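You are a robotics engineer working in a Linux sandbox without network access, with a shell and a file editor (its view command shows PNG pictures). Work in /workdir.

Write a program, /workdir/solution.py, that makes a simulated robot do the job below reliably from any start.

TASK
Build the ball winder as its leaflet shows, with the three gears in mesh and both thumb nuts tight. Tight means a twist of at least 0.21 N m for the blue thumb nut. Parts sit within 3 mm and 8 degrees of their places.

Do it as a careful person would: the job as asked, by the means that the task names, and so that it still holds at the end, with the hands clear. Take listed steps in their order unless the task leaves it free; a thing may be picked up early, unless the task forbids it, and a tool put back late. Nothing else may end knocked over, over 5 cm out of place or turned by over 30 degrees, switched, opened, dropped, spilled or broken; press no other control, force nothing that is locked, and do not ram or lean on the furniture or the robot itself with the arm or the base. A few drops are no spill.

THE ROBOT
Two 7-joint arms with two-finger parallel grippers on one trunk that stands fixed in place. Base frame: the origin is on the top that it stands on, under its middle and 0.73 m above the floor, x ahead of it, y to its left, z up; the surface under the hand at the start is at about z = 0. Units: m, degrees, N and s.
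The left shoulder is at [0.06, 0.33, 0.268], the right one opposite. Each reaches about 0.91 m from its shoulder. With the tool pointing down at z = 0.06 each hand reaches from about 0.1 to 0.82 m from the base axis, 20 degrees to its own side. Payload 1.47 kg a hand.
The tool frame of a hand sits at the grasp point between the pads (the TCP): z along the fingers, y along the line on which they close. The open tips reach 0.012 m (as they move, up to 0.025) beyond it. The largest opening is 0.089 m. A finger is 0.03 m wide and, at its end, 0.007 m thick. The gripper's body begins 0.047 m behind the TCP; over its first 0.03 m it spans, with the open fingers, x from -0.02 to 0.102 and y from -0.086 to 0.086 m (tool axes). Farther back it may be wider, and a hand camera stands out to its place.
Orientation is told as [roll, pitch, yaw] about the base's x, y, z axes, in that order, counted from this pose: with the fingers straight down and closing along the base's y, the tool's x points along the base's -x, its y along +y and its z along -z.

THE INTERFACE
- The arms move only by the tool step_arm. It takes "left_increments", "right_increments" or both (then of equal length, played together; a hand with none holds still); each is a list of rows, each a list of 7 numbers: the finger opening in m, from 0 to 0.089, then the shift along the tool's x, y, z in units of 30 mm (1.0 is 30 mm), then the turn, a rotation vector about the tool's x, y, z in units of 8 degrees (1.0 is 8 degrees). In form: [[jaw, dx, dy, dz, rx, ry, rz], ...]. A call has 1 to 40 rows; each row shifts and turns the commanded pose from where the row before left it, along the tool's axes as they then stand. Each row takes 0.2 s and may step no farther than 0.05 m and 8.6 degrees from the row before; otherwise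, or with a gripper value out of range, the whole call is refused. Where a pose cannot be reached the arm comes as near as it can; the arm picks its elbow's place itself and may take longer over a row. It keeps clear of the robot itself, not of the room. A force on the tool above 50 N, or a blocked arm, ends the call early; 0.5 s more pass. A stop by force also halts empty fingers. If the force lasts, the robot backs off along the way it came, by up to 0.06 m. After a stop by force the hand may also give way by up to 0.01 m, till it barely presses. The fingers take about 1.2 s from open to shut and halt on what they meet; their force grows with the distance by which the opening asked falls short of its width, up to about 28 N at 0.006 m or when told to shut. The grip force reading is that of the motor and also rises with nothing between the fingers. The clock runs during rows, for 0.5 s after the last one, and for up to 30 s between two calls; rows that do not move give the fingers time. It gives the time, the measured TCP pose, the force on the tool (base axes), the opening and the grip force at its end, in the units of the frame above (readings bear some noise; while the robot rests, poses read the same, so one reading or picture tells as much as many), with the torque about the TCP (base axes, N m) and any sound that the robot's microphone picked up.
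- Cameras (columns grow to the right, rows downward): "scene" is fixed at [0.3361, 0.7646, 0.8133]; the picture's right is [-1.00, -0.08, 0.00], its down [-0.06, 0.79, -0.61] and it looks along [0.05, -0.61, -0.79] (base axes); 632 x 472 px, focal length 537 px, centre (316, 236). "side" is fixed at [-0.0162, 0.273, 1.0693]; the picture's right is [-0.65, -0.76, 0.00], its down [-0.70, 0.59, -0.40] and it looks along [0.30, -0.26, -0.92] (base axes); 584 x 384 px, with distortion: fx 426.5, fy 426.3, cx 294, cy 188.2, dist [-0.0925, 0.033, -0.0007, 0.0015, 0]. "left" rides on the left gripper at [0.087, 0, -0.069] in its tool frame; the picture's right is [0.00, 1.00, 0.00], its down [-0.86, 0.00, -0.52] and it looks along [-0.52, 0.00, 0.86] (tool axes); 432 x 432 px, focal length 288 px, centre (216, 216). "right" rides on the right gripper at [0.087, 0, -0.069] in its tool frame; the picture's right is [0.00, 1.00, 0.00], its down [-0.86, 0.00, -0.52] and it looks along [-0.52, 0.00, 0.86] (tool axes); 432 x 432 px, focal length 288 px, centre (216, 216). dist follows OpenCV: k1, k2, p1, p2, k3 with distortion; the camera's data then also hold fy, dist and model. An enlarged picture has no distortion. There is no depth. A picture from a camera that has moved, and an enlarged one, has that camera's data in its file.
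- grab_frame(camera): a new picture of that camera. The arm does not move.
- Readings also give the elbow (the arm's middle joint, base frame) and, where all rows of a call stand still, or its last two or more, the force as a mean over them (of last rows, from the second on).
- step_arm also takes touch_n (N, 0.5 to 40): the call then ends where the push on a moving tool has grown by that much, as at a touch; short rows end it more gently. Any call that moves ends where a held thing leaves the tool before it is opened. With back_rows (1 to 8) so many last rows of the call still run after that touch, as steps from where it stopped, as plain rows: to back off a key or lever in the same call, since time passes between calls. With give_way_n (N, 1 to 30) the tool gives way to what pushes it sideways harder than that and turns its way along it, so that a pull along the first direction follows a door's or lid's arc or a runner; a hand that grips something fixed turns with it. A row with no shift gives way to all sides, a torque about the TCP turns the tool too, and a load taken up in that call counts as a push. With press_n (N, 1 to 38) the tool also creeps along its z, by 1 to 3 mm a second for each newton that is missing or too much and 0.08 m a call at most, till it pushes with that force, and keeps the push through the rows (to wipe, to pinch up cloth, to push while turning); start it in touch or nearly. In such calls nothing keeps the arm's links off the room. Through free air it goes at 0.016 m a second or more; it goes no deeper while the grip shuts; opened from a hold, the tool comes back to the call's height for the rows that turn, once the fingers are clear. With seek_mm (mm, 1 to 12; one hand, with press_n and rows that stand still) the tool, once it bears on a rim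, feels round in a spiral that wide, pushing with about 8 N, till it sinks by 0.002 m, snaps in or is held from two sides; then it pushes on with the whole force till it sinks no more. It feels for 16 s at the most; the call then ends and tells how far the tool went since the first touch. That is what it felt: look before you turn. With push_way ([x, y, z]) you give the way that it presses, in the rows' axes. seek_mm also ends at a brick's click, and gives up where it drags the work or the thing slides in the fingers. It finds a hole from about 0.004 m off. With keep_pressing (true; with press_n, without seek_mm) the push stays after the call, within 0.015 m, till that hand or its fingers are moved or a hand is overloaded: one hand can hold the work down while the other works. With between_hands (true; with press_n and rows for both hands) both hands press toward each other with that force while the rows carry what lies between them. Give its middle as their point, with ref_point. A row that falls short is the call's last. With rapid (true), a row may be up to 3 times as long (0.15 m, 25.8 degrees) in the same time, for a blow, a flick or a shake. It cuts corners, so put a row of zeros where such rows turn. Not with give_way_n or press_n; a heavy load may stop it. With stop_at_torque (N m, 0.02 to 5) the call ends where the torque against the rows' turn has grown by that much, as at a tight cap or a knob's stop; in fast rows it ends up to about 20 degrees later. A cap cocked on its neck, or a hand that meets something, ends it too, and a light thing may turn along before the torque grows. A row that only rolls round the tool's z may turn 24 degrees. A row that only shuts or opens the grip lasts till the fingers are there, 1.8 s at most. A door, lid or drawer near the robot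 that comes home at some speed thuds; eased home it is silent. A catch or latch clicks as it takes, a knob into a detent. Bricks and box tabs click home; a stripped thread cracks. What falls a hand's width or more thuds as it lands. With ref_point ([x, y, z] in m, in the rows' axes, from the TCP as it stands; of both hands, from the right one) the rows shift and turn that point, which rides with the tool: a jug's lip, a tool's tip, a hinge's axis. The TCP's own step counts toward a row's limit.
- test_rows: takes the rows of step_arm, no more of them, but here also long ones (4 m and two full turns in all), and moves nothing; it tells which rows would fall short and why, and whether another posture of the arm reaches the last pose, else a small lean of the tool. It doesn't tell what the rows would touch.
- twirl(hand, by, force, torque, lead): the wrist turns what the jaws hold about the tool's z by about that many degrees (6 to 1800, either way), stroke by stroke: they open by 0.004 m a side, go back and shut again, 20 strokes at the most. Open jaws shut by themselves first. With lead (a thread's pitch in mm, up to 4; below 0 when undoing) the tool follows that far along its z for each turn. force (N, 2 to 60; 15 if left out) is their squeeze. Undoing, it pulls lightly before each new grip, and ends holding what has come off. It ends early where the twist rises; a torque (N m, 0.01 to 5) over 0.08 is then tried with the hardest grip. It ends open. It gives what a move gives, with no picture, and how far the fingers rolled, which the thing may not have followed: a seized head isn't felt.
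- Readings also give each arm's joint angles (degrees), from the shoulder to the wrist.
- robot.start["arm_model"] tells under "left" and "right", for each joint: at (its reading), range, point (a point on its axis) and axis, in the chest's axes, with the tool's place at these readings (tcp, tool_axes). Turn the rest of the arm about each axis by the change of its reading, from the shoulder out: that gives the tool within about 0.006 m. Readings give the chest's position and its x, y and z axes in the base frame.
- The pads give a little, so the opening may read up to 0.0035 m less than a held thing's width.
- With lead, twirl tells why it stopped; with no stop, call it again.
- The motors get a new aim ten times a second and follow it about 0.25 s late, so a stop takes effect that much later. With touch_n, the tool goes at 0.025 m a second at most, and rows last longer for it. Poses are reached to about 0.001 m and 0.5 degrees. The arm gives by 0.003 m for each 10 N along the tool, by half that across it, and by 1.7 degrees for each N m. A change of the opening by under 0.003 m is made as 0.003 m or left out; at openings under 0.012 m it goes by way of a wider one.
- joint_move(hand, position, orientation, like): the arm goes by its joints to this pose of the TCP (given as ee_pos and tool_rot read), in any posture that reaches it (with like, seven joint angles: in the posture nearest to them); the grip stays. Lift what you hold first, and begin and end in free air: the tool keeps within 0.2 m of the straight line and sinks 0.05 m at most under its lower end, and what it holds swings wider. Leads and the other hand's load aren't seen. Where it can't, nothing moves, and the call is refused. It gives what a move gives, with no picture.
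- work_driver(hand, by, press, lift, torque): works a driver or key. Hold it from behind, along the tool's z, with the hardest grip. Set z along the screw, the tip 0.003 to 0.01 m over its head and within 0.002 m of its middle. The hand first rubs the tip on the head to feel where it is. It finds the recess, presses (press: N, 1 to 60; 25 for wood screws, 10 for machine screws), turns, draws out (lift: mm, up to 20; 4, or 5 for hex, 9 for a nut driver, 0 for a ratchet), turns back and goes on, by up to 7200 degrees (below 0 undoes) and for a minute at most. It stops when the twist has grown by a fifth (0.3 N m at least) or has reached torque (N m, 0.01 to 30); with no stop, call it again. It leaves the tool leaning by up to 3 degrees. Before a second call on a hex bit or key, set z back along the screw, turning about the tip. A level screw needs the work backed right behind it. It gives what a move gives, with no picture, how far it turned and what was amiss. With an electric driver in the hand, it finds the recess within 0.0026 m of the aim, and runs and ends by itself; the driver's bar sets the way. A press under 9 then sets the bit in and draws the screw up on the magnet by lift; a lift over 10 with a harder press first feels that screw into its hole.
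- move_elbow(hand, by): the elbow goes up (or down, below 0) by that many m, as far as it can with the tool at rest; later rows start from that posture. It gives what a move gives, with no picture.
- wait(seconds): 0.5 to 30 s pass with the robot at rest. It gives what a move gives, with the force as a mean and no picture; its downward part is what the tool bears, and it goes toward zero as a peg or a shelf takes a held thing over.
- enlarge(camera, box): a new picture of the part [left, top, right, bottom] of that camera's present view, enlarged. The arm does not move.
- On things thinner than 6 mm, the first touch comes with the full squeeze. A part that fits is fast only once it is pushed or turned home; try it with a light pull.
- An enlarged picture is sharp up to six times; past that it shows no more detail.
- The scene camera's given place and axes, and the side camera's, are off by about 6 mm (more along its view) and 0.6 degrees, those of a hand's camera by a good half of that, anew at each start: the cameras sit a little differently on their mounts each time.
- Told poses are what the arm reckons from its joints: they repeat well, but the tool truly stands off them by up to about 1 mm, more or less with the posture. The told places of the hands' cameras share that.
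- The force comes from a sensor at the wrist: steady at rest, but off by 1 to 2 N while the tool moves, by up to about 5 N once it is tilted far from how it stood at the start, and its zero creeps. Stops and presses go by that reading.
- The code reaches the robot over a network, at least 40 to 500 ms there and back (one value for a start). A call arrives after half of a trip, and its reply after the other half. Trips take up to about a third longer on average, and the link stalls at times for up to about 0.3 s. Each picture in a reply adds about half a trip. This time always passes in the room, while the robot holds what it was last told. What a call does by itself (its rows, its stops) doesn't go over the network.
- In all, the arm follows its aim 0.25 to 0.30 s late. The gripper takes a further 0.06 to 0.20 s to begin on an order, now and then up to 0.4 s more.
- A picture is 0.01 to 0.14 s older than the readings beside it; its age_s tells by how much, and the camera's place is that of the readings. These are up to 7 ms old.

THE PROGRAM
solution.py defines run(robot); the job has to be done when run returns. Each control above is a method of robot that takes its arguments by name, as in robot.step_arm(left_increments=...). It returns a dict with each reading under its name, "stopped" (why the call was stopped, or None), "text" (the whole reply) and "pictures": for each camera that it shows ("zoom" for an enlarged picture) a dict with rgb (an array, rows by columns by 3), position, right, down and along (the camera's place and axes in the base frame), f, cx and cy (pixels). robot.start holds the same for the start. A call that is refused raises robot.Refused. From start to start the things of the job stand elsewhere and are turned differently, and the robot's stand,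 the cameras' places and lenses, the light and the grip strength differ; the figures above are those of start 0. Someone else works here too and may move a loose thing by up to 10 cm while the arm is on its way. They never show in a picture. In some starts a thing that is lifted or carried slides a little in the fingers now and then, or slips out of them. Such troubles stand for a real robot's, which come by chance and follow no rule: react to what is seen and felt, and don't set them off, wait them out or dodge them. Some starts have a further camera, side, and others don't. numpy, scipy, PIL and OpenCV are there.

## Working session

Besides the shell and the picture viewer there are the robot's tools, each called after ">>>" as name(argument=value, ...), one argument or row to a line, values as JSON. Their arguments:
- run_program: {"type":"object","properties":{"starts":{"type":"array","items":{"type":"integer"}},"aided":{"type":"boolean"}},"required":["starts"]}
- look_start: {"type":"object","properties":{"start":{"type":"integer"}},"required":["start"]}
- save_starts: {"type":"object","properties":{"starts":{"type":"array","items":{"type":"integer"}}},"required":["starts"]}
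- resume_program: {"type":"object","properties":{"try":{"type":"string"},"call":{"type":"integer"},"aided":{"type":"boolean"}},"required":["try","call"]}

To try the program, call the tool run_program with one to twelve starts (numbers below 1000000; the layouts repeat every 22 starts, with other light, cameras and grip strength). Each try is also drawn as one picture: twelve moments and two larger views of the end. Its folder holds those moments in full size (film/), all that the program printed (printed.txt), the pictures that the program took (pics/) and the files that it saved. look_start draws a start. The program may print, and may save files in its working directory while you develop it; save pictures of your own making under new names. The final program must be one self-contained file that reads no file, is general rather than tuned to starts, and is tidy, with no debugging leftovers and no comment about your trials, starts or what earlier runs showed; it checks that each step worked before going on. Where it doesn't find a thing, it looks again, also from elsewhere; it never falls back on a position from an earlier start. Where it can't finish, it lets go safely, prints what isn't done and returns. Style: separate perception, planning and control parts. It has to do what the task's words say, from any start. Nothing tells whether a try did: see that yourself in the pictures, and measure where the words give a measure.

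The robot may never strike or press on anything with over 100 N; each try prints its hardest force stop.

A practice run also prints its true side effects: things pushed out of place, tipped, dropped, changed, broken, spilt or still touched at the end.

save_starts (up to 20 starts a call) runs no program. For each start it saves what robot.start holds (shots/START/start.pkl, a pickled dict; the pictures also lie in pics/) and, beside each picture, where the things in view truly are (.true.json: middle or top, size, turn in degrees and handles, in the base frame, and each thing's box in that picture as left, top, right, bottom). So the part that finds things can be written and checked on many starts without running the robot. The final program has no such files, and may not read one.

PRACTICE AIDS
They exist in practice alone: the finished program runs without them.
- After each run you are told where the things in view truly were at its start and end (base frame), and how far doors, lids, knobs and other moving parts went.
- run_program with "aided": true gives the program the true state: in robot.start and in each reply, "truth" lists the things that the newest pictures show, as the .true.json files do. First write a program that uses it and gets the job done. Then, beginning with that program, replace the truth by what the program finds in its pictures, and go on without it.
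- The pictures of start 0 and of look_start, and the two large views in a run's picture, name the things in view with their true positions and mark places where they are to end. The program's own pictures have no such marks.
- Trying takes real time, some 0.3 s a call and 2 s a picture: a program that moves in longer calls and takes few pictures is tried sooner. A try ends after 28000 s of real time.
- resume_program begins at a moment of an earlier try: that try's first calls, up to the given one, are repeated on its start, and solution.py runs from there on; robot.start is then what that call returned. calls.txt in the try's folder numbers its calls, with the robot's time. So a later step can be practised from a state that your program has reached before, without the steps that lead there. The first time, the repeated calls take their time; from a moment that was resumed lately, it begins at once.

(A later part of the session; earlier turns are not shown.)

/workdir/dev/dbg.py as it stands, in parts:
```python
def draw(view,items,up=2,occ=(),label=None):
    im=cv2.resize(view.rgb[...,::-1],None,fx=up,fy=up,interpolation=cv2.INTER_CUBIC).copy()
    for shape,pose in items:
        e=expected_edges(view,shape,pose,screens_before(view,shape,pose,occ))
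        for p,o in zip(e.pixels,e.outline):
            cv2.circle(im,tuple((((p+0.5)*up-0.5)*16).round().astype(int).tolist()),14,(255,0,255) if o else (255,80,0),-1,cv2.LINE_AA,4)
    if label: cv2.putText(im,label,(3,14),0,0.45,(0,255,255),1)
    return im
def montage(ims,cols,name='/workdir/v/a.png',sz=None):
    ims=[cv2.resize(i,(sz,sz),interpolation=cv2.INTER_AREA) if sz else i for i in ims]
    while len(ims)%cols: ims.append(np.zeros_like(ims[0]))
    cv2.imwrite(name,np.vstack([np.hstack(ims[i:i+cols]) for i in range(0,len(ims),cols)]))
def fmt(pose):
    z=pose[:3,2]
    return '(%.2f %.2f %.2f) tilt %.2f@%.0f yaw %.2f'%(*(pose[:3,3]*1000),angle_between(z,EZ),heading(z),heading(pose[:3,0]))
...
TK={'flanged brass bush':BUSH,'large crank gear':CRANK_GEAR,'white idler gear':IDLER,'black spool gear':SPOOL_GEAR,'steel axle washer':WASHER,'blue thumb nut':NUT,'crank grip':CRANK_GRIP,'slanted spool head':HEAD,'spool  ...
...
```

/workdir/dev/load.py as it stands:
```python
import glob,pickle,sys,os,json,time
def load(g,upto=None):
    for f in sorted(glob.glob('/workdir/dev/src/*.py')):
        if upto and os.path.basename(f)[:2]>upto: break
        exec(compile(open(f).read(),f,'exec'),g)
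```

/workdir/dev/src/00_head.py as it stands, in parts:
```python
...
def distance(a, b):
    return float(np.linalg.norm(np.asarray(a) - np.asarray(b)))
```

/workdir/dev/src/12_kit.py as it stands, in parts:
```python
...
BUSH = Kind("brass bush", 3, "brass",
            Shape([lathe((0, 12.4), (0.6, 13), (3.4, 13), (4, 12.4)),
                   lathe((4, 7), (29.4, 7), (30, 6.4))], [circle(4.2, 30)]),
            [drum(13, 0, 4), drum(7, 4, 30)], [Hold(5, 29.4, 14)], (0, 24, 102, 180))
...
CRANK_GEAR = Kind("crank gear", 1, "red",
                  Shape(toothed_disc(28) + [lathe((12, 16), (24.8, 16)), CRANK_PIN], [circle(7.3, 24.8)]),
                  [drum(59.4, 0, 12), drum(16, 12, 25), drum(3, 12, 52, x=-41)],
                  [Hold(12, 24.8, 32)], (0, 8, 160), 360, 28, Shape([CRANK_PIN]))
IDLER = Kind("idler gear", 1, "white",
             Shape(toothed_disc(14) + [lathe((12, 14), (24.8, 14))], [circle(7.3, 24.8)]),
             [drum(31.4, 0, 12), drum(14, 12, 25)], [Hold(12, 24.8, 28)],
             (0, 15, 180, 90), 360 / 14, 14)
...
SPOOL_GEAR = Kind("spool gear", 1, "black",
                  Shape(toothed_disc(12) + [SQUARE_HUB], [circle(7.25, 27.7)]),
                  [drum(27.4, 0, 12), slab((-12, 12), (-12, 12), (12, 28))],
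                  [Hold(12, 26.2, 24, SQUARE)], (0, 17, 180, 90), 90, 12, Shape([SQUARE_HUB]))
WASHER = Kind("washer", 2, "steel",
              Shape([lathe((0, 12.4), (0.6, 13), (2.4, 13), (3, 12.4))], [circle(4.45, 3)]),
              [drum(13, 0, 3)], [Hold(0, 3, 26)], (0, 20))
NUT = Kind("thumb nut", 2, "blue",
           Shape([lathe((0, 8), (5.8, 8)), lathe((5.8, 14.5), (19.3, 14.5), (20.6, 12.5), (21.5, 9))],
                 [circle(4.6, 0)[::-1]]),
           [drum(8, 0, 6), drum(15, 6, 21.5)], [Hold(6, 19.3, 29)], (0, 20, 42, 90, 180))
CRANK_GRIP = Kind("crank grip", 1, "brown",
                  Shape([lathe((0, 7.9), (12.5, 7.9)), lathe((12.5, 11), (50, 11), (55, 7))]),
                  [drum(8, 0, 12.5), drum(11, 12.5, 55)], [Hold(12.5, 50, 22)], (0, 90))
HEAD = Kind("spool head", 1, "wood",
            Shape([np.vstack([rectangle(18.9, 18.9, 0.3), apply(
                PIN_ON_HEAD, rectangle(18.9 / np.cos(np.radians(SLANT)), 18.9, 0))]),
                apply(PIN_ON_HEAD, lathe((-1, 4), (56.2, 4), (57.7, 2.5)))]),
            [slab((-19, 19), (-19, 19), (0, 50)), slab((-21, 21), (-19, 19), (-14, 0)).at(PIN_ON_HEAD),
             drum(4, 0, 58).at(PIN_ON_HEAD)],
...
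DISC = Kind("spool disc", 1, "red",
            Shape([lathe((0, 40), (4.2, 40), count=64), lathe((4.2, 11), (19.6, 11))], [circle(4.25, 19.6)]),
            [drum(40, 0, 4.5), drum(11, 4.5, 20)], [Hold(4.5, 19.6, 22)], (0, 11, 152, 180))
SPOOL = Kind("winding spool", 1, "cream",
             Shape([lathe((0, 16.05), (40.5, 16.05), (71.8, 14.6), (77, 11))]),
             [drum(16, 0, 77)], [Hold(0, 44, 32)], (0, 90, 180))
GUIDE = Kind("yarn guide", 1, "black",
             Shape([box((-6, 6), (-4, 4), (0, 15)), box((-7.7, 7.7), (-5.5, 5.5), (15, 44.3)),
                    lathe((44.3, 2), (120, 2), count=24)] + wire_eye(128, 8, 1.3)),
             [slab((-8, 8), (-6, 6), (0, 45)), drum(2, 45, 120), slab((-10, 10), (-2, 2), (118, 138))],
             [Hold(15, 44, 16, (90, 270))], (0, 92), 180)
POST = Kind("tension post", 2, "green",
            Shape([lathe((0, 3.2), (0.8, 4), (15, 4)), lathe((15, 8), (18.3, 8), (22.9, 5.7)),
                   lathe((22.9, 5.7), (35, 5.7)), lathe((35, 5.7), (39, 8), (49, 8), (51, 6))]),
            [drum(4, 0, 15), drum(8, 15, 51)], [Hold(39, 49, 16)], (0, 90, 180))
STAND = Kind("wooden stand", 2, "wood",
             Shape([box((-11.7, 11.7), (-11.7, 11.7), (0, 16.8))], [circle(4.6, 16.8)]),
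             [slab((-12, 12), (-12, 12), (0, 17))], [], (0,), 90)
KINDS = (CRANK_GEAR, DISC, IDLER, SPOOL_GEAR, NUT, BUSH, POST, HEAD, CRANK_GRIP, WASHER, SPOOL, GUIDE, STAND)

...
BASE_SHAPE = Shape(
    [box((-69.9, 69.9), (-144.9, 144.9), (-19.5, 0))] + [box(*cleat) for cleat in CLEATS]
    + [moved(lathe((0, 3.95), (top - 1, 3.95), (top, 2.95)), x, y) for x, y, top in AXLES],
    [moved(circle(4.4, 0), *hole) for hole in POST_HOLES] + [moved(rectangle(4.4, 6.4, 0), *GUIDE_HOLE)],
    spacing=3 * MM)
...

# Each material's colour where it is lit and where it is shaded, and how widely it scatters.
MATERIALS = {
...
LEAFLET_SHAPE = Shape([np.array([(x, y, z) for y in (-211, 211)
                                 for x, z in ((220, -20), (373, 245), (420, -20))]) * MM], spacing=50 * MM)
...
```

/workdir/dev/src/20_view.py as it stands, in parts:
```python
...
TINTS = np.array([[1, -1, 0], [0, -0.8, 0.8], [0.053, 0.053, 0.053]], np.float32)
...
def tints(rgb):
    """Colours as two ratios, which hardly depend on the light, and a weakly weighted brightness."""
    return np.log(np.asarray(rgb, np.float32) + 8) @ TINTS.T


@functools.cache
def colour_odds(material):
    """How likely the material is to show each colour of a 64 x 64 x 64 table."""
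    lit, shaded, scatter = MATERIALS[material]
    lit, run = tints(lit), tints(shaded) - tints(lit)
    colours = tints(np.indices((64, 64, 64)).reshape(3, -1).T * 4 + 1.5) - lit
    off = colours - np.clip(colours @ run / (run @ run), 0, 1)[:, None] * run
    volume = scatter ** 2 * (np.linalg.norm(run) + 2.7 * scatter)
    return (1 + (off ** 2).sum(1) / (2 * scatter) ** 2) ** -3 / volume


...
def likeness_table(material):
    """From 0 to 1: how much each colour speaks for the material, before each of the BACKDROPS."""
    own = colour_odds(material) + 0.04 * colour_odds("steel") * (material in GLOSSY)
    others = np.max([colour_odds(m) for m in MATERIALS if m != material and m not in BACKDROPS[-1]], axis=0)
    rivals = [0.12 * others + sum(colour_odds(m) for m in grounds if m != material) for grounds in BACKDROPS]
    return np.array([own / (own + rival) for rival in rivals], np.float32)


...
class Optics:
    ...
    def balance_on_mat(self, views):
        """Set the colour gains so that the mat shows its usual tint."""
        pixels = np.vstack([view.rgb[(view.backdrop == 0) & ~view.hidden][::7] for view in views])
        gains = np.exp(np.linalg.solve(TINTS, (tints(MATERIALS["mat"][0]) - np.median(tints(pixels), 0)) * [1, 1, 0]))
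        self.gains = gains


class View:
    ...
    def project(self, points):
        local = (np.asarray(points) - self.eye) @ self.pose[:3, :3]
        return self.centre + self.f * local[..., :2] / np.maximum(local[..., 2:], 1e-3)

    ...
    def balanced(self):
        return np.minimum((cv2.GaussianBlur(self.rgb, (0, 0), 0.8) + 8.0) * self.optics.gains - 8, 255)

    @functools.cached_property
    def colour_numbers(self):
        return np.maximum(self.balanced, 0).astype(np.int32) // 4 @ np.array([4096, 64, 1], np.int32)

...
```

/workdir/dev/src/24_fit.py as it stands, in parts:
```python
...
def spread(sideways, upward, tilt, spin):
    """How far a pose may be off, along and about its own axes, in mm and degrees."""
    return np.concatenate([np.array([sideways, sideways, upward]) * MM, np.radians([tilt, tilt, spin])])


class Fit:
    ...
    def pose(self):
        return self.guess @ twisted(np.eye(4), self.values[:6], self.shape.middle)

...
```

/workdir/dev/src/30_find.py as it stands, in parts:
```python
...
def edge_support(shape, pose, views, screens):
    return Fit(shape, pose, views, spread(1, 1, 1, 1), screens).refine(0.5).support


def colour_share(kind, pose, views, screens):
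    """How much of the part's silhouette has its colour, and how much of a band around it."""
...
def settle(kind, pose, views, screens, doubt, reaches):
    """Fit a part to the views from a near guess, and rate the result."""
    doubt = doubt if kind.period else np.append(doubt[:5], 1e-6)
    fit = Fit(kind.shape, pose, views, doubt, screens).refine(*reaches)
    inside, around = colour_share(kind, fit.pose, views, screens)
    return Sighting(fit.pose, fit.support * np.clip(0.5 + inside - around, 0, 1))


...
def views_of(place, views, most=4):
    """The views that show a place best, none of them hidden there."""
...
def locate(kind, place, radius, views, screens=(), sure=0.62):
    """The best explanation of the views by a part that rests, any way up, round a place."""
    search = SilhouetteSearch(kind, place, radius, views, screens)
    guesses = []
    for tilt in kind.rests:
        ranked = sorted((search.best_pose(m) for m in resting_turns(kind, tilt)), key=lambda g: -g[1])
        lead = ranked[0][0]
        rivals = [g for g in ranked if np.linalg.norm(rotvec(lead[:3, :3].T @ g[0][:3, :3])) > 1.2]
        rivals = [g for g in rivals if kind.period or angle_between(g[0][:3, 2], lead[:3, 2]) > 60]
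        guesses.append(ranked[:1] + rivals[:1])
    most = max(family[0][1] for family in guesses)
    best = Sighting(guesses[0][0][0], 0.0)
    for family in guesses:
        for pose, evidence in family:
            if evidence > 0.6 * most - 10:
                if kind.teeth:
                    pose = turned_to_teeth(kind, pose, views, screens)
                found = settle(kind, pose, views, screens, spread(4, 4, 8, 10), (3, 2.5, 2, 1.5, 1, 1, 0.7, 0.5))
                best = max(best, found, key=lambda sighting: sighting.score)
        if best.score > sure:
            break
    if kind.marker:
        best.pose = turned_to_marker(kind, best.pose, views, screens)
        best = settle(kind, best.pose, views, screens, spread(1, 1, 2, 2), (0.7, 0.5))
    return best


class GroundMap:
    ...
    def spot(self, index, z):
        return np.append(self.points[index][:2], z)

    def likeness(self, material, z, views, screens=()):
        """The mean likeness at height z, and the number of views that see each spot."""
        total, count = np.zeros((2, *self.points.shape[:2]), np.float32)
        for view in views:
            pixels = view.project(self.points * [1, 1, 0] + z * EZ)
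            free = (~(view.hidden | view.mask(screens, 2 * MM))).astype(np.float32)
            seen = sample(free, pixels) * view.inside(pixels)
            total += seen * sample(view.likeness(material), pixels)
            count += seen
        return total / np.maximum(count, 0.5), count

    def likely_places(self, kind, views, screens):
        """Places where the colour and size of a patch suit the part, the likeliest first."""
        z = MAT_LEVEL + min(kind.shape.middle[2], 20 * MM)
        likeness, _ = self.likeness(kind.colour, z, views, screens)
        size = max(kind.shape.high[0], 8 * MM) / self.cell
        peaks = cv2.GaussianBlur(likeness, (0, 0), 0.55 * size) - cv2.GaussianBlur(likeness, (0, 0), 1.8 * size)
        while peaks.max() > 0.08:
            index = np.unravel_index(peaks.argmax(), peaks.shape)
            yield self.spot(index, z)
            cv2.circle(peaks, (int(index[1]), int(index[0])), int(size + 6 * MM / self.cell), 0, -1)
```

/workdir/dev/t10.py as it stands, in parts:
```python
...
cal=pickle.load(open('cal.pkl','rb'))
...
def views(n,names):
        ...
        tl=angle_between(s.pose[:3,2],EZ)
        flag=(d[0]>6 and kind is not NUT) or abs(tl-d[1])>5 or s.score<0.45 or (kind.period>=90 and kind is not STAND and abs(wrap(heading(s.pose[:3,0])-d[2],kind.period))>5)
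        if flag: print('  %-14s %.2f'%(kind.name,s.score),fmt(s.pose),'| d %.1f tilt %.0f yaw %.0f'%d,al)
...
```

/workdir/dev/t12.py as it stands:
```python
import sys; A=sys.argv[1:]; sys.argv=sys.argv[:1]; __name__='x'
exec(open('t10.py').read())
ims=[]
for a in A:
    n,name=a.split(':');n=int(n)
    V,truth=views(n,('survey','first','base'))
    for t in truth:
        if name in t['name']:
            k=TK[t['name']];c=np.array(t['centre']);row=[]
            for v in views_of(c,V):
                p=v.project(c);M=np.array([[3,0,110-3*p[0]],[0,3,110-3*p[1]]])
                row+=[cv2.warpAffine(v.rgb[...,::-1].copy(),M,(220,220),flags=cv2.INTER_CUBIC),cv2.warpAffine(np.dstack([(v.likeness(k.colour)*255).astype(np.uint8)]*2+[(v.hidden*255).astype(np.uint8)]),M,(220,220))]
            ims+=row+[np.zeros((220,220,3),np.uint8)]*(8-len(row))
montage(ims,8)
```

View /workdir/v/a.png

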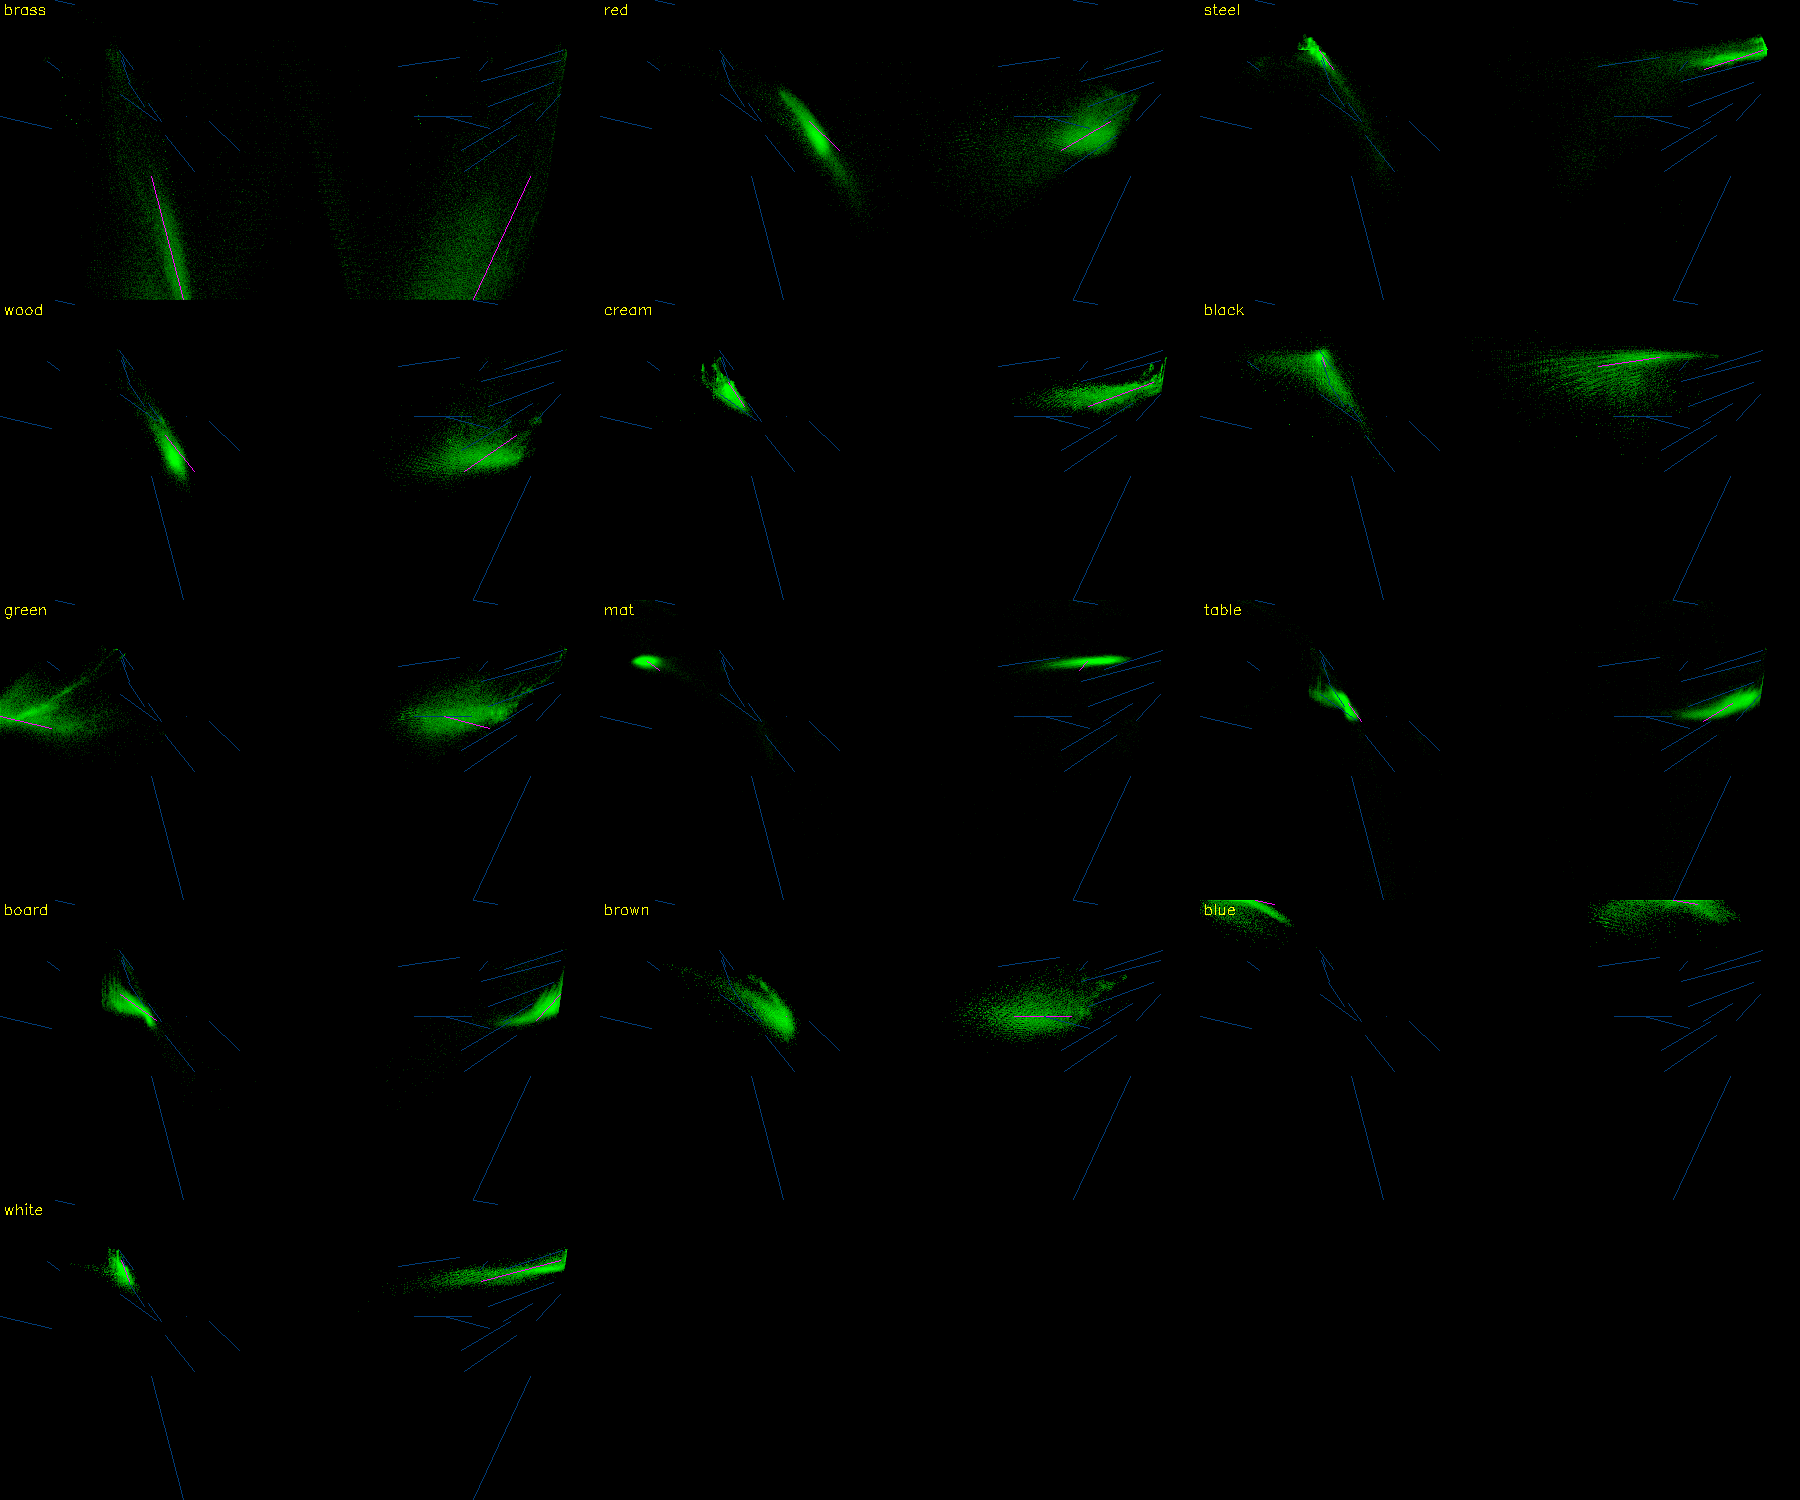

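```bash
cd /workdir/dev; python3 - <<'EOF'
p='src/12_kit.py';s=open(p).read()
a=s.index("# Each material's");b=s.index("GLOSSY")
s=s[:a]+'''# How widely each material's tint scatters, and its colours from shade to full light.
MATERIALS = {
    "mat": (0.018, (85, 127, 120), (54, 80, 74), (110, 162, 154)),
    "table": (0.016, (209, 184, 139), (110, 90, 60), (250, 236, 186)),
    "board": (0.016, (236, 217, 161), (177, 152, 106), (255, 255, 205)),
    "wood": (0.035, (135, 101, 56), (78, 58, 30), (215, 168, 104)),
    "cream": (0.022, (200, 188, 154), (81, 78, 60), (252, 248, 210)),
    "white": (0.022, (180, 176, 158), (70, 71, 60), (250, 250, 234)),
    "steel": (0.025, (190, 190, 184), (120, 116, 108), (255, 255, 255)),
    "black": (0.04, (46, 46, 42), (15, 16, 14), (84, 83, 78)),
    "brown": (0.04, (70, 51, 34), (36, 27, 18), (132, 96, 71)),
    "red": (0.035, (158, 94, 59), (90, 48, 24), (207, 135, 95)),
    "brass": (0.07, (123, 90, 21), (58, 42, 3), (240, 215, 120)),
    "green": (0.055, (59, 95, 63), (30, 56, 37), (108, 155, 112)),
    "blue": (0.04, (62, 97, 129), (24, 42, 53), (103, 136, 168)),
}
'''+s[b:]
import re
s=re.sub(r'\((0\.\d+), (\(\d+, \d+, \d+\)), (\(\d+, \d+, \d+\)), (\(\d+, \d+, \d+\))\)',r'(\1, \3, \2, \4)',s)
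open(p,'w').write(s)
p='src/20_view.py';s=open(p).read()
a=s.index("    lit, shaded, scatter");b=s.index("@functools.cache\ndef likeness_table")
s=s[:a]+'''    scatter, *shades = MATERIALS[material]
    shades = tints(shades)
    colours = tints(np.indices((64, 64, 64)).reshape(3, -1).T * 4 + 1.5)
    misses = []
    for start, run in zip(shades, np.diff(shades, axis=0)):
        share = np.clip((colours - start) @ run / (run @ run), 0, 1)
        misses.append(((colours - start - share[:, None] * run) ** 2).sum(1))
    volume = scatter ** 2 * (distance(shades[0], shades[-1]) + 2.7 * scatter)
    return (1 + np.min(misses, axis=0) / (2 * scatter) ** 2) ** -3 / volume


'''+s[b:]
s=s.replace('''        gains = np.exp(np.linalg.solve(TINTS, (tints(MATERIALS["mat"][0]) - np.median(tints(pixels), 0)) * [1, 1, 0]))
        self.gains = gains
''','''        cast = np.median(tints(pixels), 0) - tints(MATERIALS["mat"][2])
        self.gains = np.exp(np.linalg.solve(TINTS, -cast * [1, 1, 0]))
''')
s=s.replace("""        return np.minimum((cv2.GaussianBlur(self.rgb, (0, 0), 0.8) + 8.0) * self.optics.gains - 8, 255)
""","""        soft = cv2.GaussianBlur(self.rgb, (0, 0), 0.8)
        return np.clip(np.where(soft > 250, soft, (soft + 8.0) * self.optics.gains - 8), 0, 255)
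""")
s=s.replace("np.maximum(self.balanced, 0).astype","self.balanced.astype")
open(p,'w').write(s)
EOF
python3 t12.py 120:post 119:winding 119:wire 129:winding 129:idler 123:winding 130:winding 112:post
```

```text
(no output)
```

View /workdir/v/a.png

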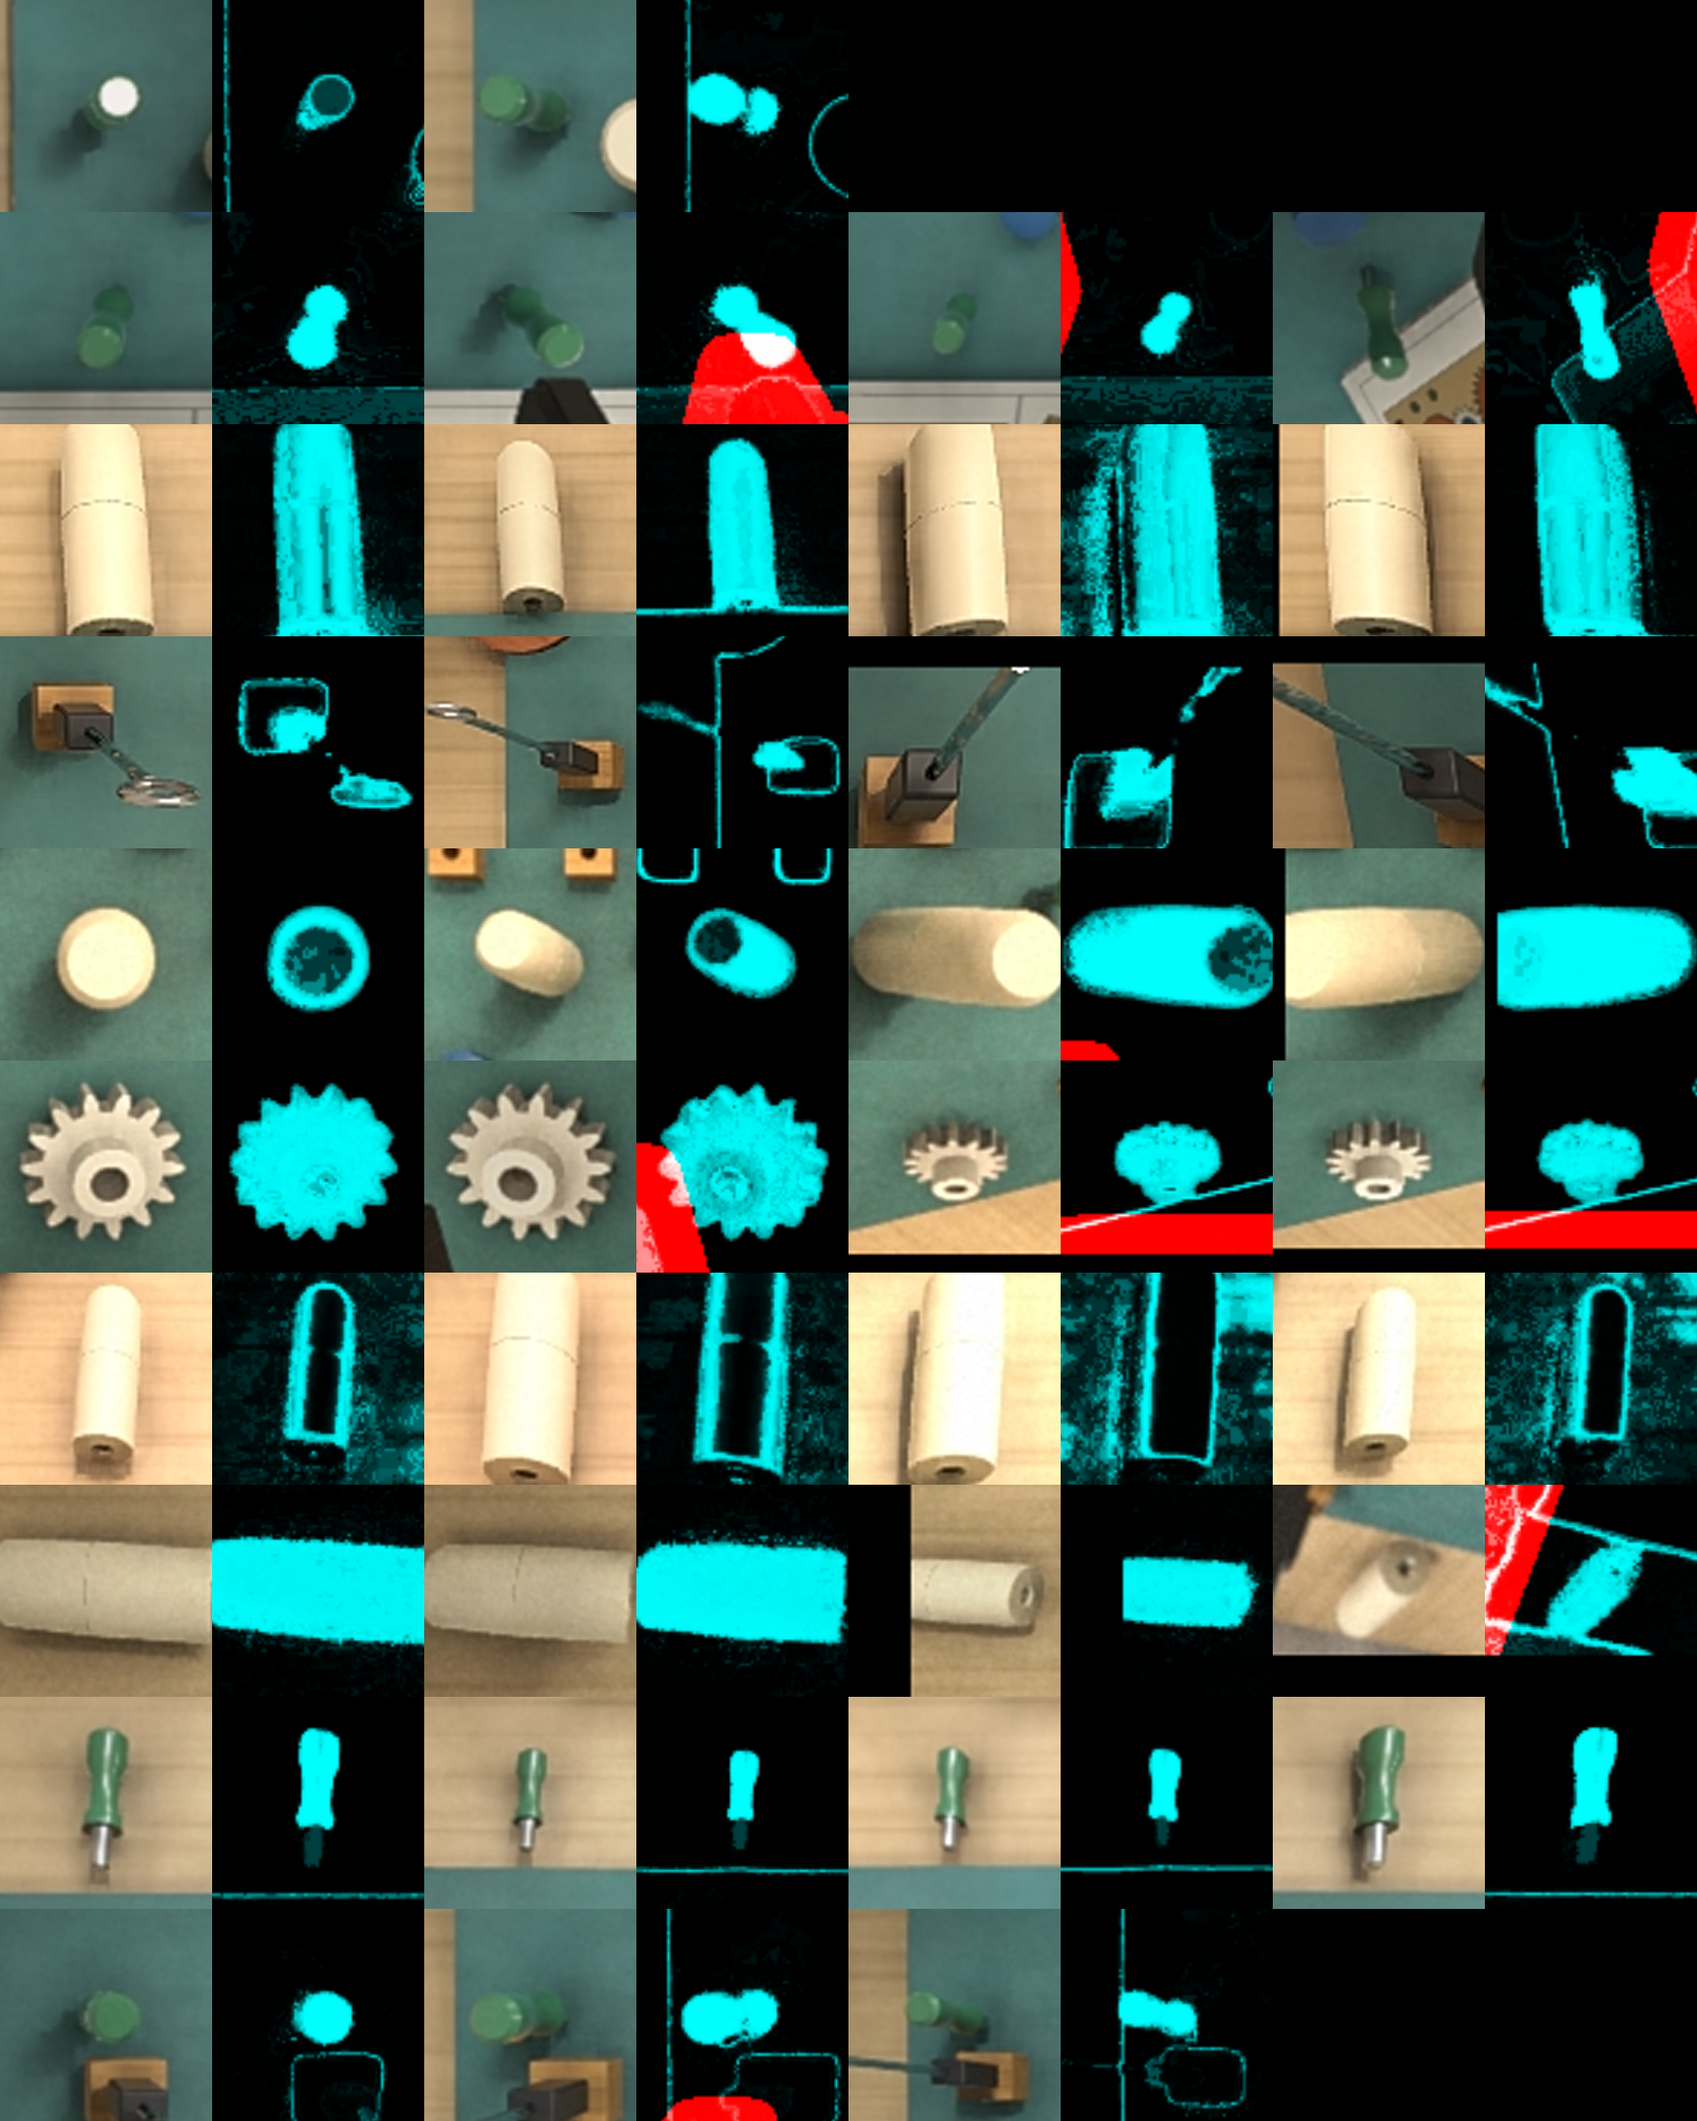

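```bash
cd /workdir/dev; python3 - <<'EOF'
p='src/12_kit.py';s=open(p).read()
s=s.replace("(250, 236, 186)),","(248, 232, 182), (255, 255, 212)),").replace("(252, 248, 210)),","(250, 244, 206), (255, 255, 252)),").replace("(250, 250, 234)),","(246, 246, 230), (255, 255, 255)),")
s=s.replace("KINDS = (CRANK_GEAR, DISC, IDLER, SPOOL_GEAR, NUT, BUSH, POST, HEAD, CRANK_GRIP, WASHER, SPOOL, GUIDE, STAND)","KINDS = (CRANK_GEAR, DISC, IDLER, SPOOL_GEAR, WASHER, NUT, BUSH, HEAD, SPOOL, CRANK_GRIP, POST, STAND, GUIDE)")
open(p,'w').write(s)
p='src/20_view.py';s=open(p).read()
s=s.replace("0.04 * colour_odds","0.09 * colour_odds")
open(p,'w').write(s)
p='src/30_find.py';s=open(p).read()
s=s.replace("return total / np.maximum(count, 0.5), count","return total / (count + 0.5)").replace("likeness, _ = self.likeness","likeness = self.likeness").replace('"""The mean likeness at height z, and the number of views that see each spot."""','"""The mean likeness at height z; less where few views see a spot."""')
s=s.replace("""                best = max(best, found, key=lambda sighting: sighting.score)
""","""                found.score *= 0.75 if found.pose[2, 2] < -0.5 else 1
                best = max(best, found, key=lambda sighting: sighting.score)
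""")
open(p,'w').write(s)
EOF
cat > par.sh <<'EOF'
export OMP_NUM_THREADS=1 OPENBLAS_NUM_THREADS=1
python3 $1 109 120 131 119 123 130 > /tmp/o1 2>&1 &
python3 $1 112 121 129 113 115 126 > /tmp/o2 2>&1; wait; cat /tmp/o1 /tmp/o2
EOF
sed -i "s/flag=(d\[0\]>6 and kind is not NUT) or abs(tl-d\[1\])>5 or s.score<0.45 or (kind.period>=90 and kind is not STAND/flag=(d[0]>6 and kind is not NUT) or (abs(tl-d[1])>5 and d[0]<6) or s.score<0.4 or (kind.period>=90 and kind not in (STAND,GUIDE)/" t10.py
bash par.sh t10.py
```

```text
== 109 24.6s 22
  spool gear     0.32 (214.83 345.21 7.72) tilt 0.85@131 yaw 13.18 | d 0.7 tilt 0 yaw -167 [0.32, 0.02, 0.02, 0.03]
  missing []
== 120 25.7s 22
  tension post   0.33 (255.29 -454.44 9.25) tilt 0.11@-132 yaw -0.00 | d 0.6 tilt 0 yaw -47 [0.44, 0.0, 0.33, 0.08, 0.23, 0.05]
  missing []
== 131 30.1s 22
  missing []
== 119 21.6s 22
  yarn guide     0.05 (35.37 -45.90 24.53) tilt 92.13@108 yaw -162.04 | d 411.1 tilt 0 yaw -90 [0.0, 0.0, 0.05, 0.04, 0.0]
  missing ['yarn guide']
== 123 20.1s 22
  spool gear     0.18 (321.77 388.08 7.37) tilt 2.99@10 yaw 49.23 | d 1.3 tilt 0 yaw -47 [0.18, 0.03, 0.01, 0.03]
  missing ['spool gear']
== 130 20.4s 22
  spool gear     0.36 (388.05 505.20 8.76) tilt 0.71@119 yaw 81.07 | d 0.7 tilt 0 yaw 81 [0.36, 0.02, 0.04, 0.02]
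  winding spool  0.55 (413.70 -356.31 16.00) tilt 87.61@-94 yaw -92.11 | d 6.3 tilt 89 yaw 176 [0.55]
  tension post   0.39 (496.13 28.13 4.79) tilt 0.27@-174 yaw -0.00 | d 52.5 tilt 0 yaw 76 [0.39, 0.45, 0.27, 0.39, 0.29, 0.23]
  wooden stand   0.69 (243.40 -221.67 10.57) tilt 5.99@35 yaw 1.04 | d 0.0 tilt 0 yaw 0 [0.74, 0.69]
  missing []
== 112 20.1s 22
  spool gear     0.45 (272.46 460.59 22.68) tilt 178.62@-49 yaw 132.56 | d 1.8 tilt 0 yaw -47 [0.45, 0.04, 0.02, 0.01]
  tension post   0.38 (306.90 -349.04 9.07) tilt 2.64@-121 yaw -0.03 | d 0.3 tilt 0 yaw -83 [0.38, 0.54, 0.0, 0.09, 0.0, 0.24]
  wooden stand   0.74 (243.38 -271.32 9.65) tilt 5.32@23 yaw 0.76 | d 0.0 tilt 0 yaw 0 [0.71, 0.74]
  yarn guide     0.37 (334.71 -340.53 14.45) tilt 0.71@-60 yaw 98.92 | d 1.3 tilt 0 yaw -90 [0.37, 0.0, 0.0, 0.0, 0.0]
  missing []
== 121 31.5s 22
  spool gear     0.37 (415.08 457.59 8.09) tilt 0.69@152 yaw 8.69 | d 0.7 tilt 0 yaw 9 [0.37, 0.0, 0.02, 0.02, 0.04]
  tension post   0.27 (483.49 -45.27 16.95) tilt 1.43@-171 yaw -0.00 | d 2.2 tilt 0 yaw -44 [0.27, 0.46, 0.19, 0.0, 0.08, 0.27]
  missing ['tension post']
== 129 26.9s 22
  tension post   0.36 (196.05 -314.59 8.51) tilt 0.62@26 yaw -0.00 | d 0.6 tilt 0 yaw -132 [0.34, 0.36, 0.12, 0.0, 0.19, 0.06]
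  tension post   0.34 (279.41 -163.33 8.98) tilt 0.32@150 yaw 0.00 | d 0.4 tilt 0 yaw -4 [0.34, 0.36, 0.12, 0.0, 0.19, 0.06]
  missing []
== 113 23.6s 22
  spool gear     0.34 (495.54 384.46 8.22) tilt 0.18@121 yaw 30.08 | d 0.7 tilt 0 yaw 120 [0.34, 0.0, 0.18, 0.31, 0.03]
  tension post   0.38 (230.70 -216.55 9.40) tilt 0.72@172 yaw 0.00 | d 0.8 tilt 0 yaw 173 [0.38, 0.41, 0.21, 0.0, 0.0, 0.0]
  missing []
== 115 18.7s 22
  tension post   0.39 (181.06 -181.33 9.54) tilt 0.23@168 yaw 0.00 | d 1.0 tilt 0 yaw 165 [0.48, 0.39, 0.0, 0.0, 0.0, 0.0]
  missing []
== 126 15.6s 22
  missing []
```

```bash
cd /workdir/dev; cat > t16.py <<'EOF'
import sys; A=sys.argv[1:]; sys.argv=sys.argv[:1]; __name__='x'
exec(open('t10.py').read())
def crop(v,items,c,up=4,sz=290):
    p=v.project(c);im=draw(v,items,up);M=np.array([[1,0,sz/2-up*p[0]],[0,1,sz/2-up*p[1]]]);return cv2.warpAffine(im,M,(sz,sz))
ims=[]
for a in A:
    n,name=a.split(':');n=int(n)
    V,truth=views(n,('survey','first','base','close'))
    W=[v for v in V if not isinstance(v.name,int)];B=cal[n,'right'][1];S=[(BASE_SHAPE,B),(LEAFLET_SHAPE,B)]
    for i,t in enumerate(truth):
        if name in t['name']:
            k=TK[t['name']];c=np.array(t['centre']);row=[];c[2]=0.03
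            near=views_of(c,W);s=locate(k,c,0.014,near,S);print(a,'%.2f'%s.score,fmt(s.pose),'%.2f'%edge_support(k.shape,s.pose,near,S),np.round(colour_share(k,s.pose,near,S),2),t['centre'])
            row=[crop(v,[(k.shape,s.pose)],c) for v in near];row+=[np.zeros((290,290,3),np.uint8)]*(4-len(row))
            C=[v for v in V if v.name==i];s2=settle(k,s.pose,C,S,spread(3,3,5,5),(2,1.5,1,1,.7,.5,.4,.3));print('    close %.2f'%s2.score,fmt(s2.pose))
            row+=[cv2.resize(draw(v,[(k.shape,s2.pose)],1),(290,290),interpolation=cv2.INTER_AREA) for v in C]
            ims+=row+[np.zeros((290,290,3),np.uint8)]*(6-len(row))
montage(ims,6)
EOF
python3 t16.py 123:black 112:black 119:wire 130:post 121:post
```

```text
123:black 0.28 (321.65 385.37 9.96) tilt 14.83@139 yaw 42.56 0.28 [0.85 0.  ] [0.322, 0.387, 0.023]
    close 0.17 (321.70 385.33 10.53) tilt 13.36@135 yaw 43.29
112:black 0.20 (273.88 462.73 7.29) tilt 2.43@35 yaw 48.40 0.20 [0.79 0.06] [0.272, 0.462, 0.023]
    close 0.13 (272.92 462.25 7.89) tilt 4.44@4 yaw 48.83
119:wire 0.00 (286.00 -290.50 17.30) tilt 0.00@0 yaw 90.00 0.38 [0.47 0.03] [0.285, -0.29, 0.08]
    close 0.45 (285.39 -290.36 16.77) tilt 0.03@136 yaw 89.75
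130:post 0.33 (485.24 -23.87 5.86) tilt 0.74@162 yaw 0.00 0.33 [0.87 0.13] [0.484, -0.023, 0.035]
    close 0.23 (485.91 -23.76 7.23) tilt 2.51@-178 yaw 0.00
130:post 0.44 (440.60 28.15 9.85) tilt 1.35@-143 yaw -0.01 0.44 [0.87 0.02] [0.44, 0.028, 0.035]
    close 0.58 (440.14 27.59 10.16) tilt 0.21@-158 yaw -0.00
121:post 0.50 (485.87 -45.66 9.11) tilt 1.81@168 yaw 0.01 0.50 [0.78 0.01] [0.485, -0.046, 0.035]
    close 0.47 (484.99 -45.53 8.71) tilt 0.13@-146 yaw 0.00
121:post 0.43 (509.79 -77.71 9.05) tilt 1.15@177 yaw 0.00 0.42 [0.82 0.11] [0.509, -0.078, 0.035]
    close 0.47 (508.96 -77.68 8.75) tilt 0.13@-122 yaw 0.00
```

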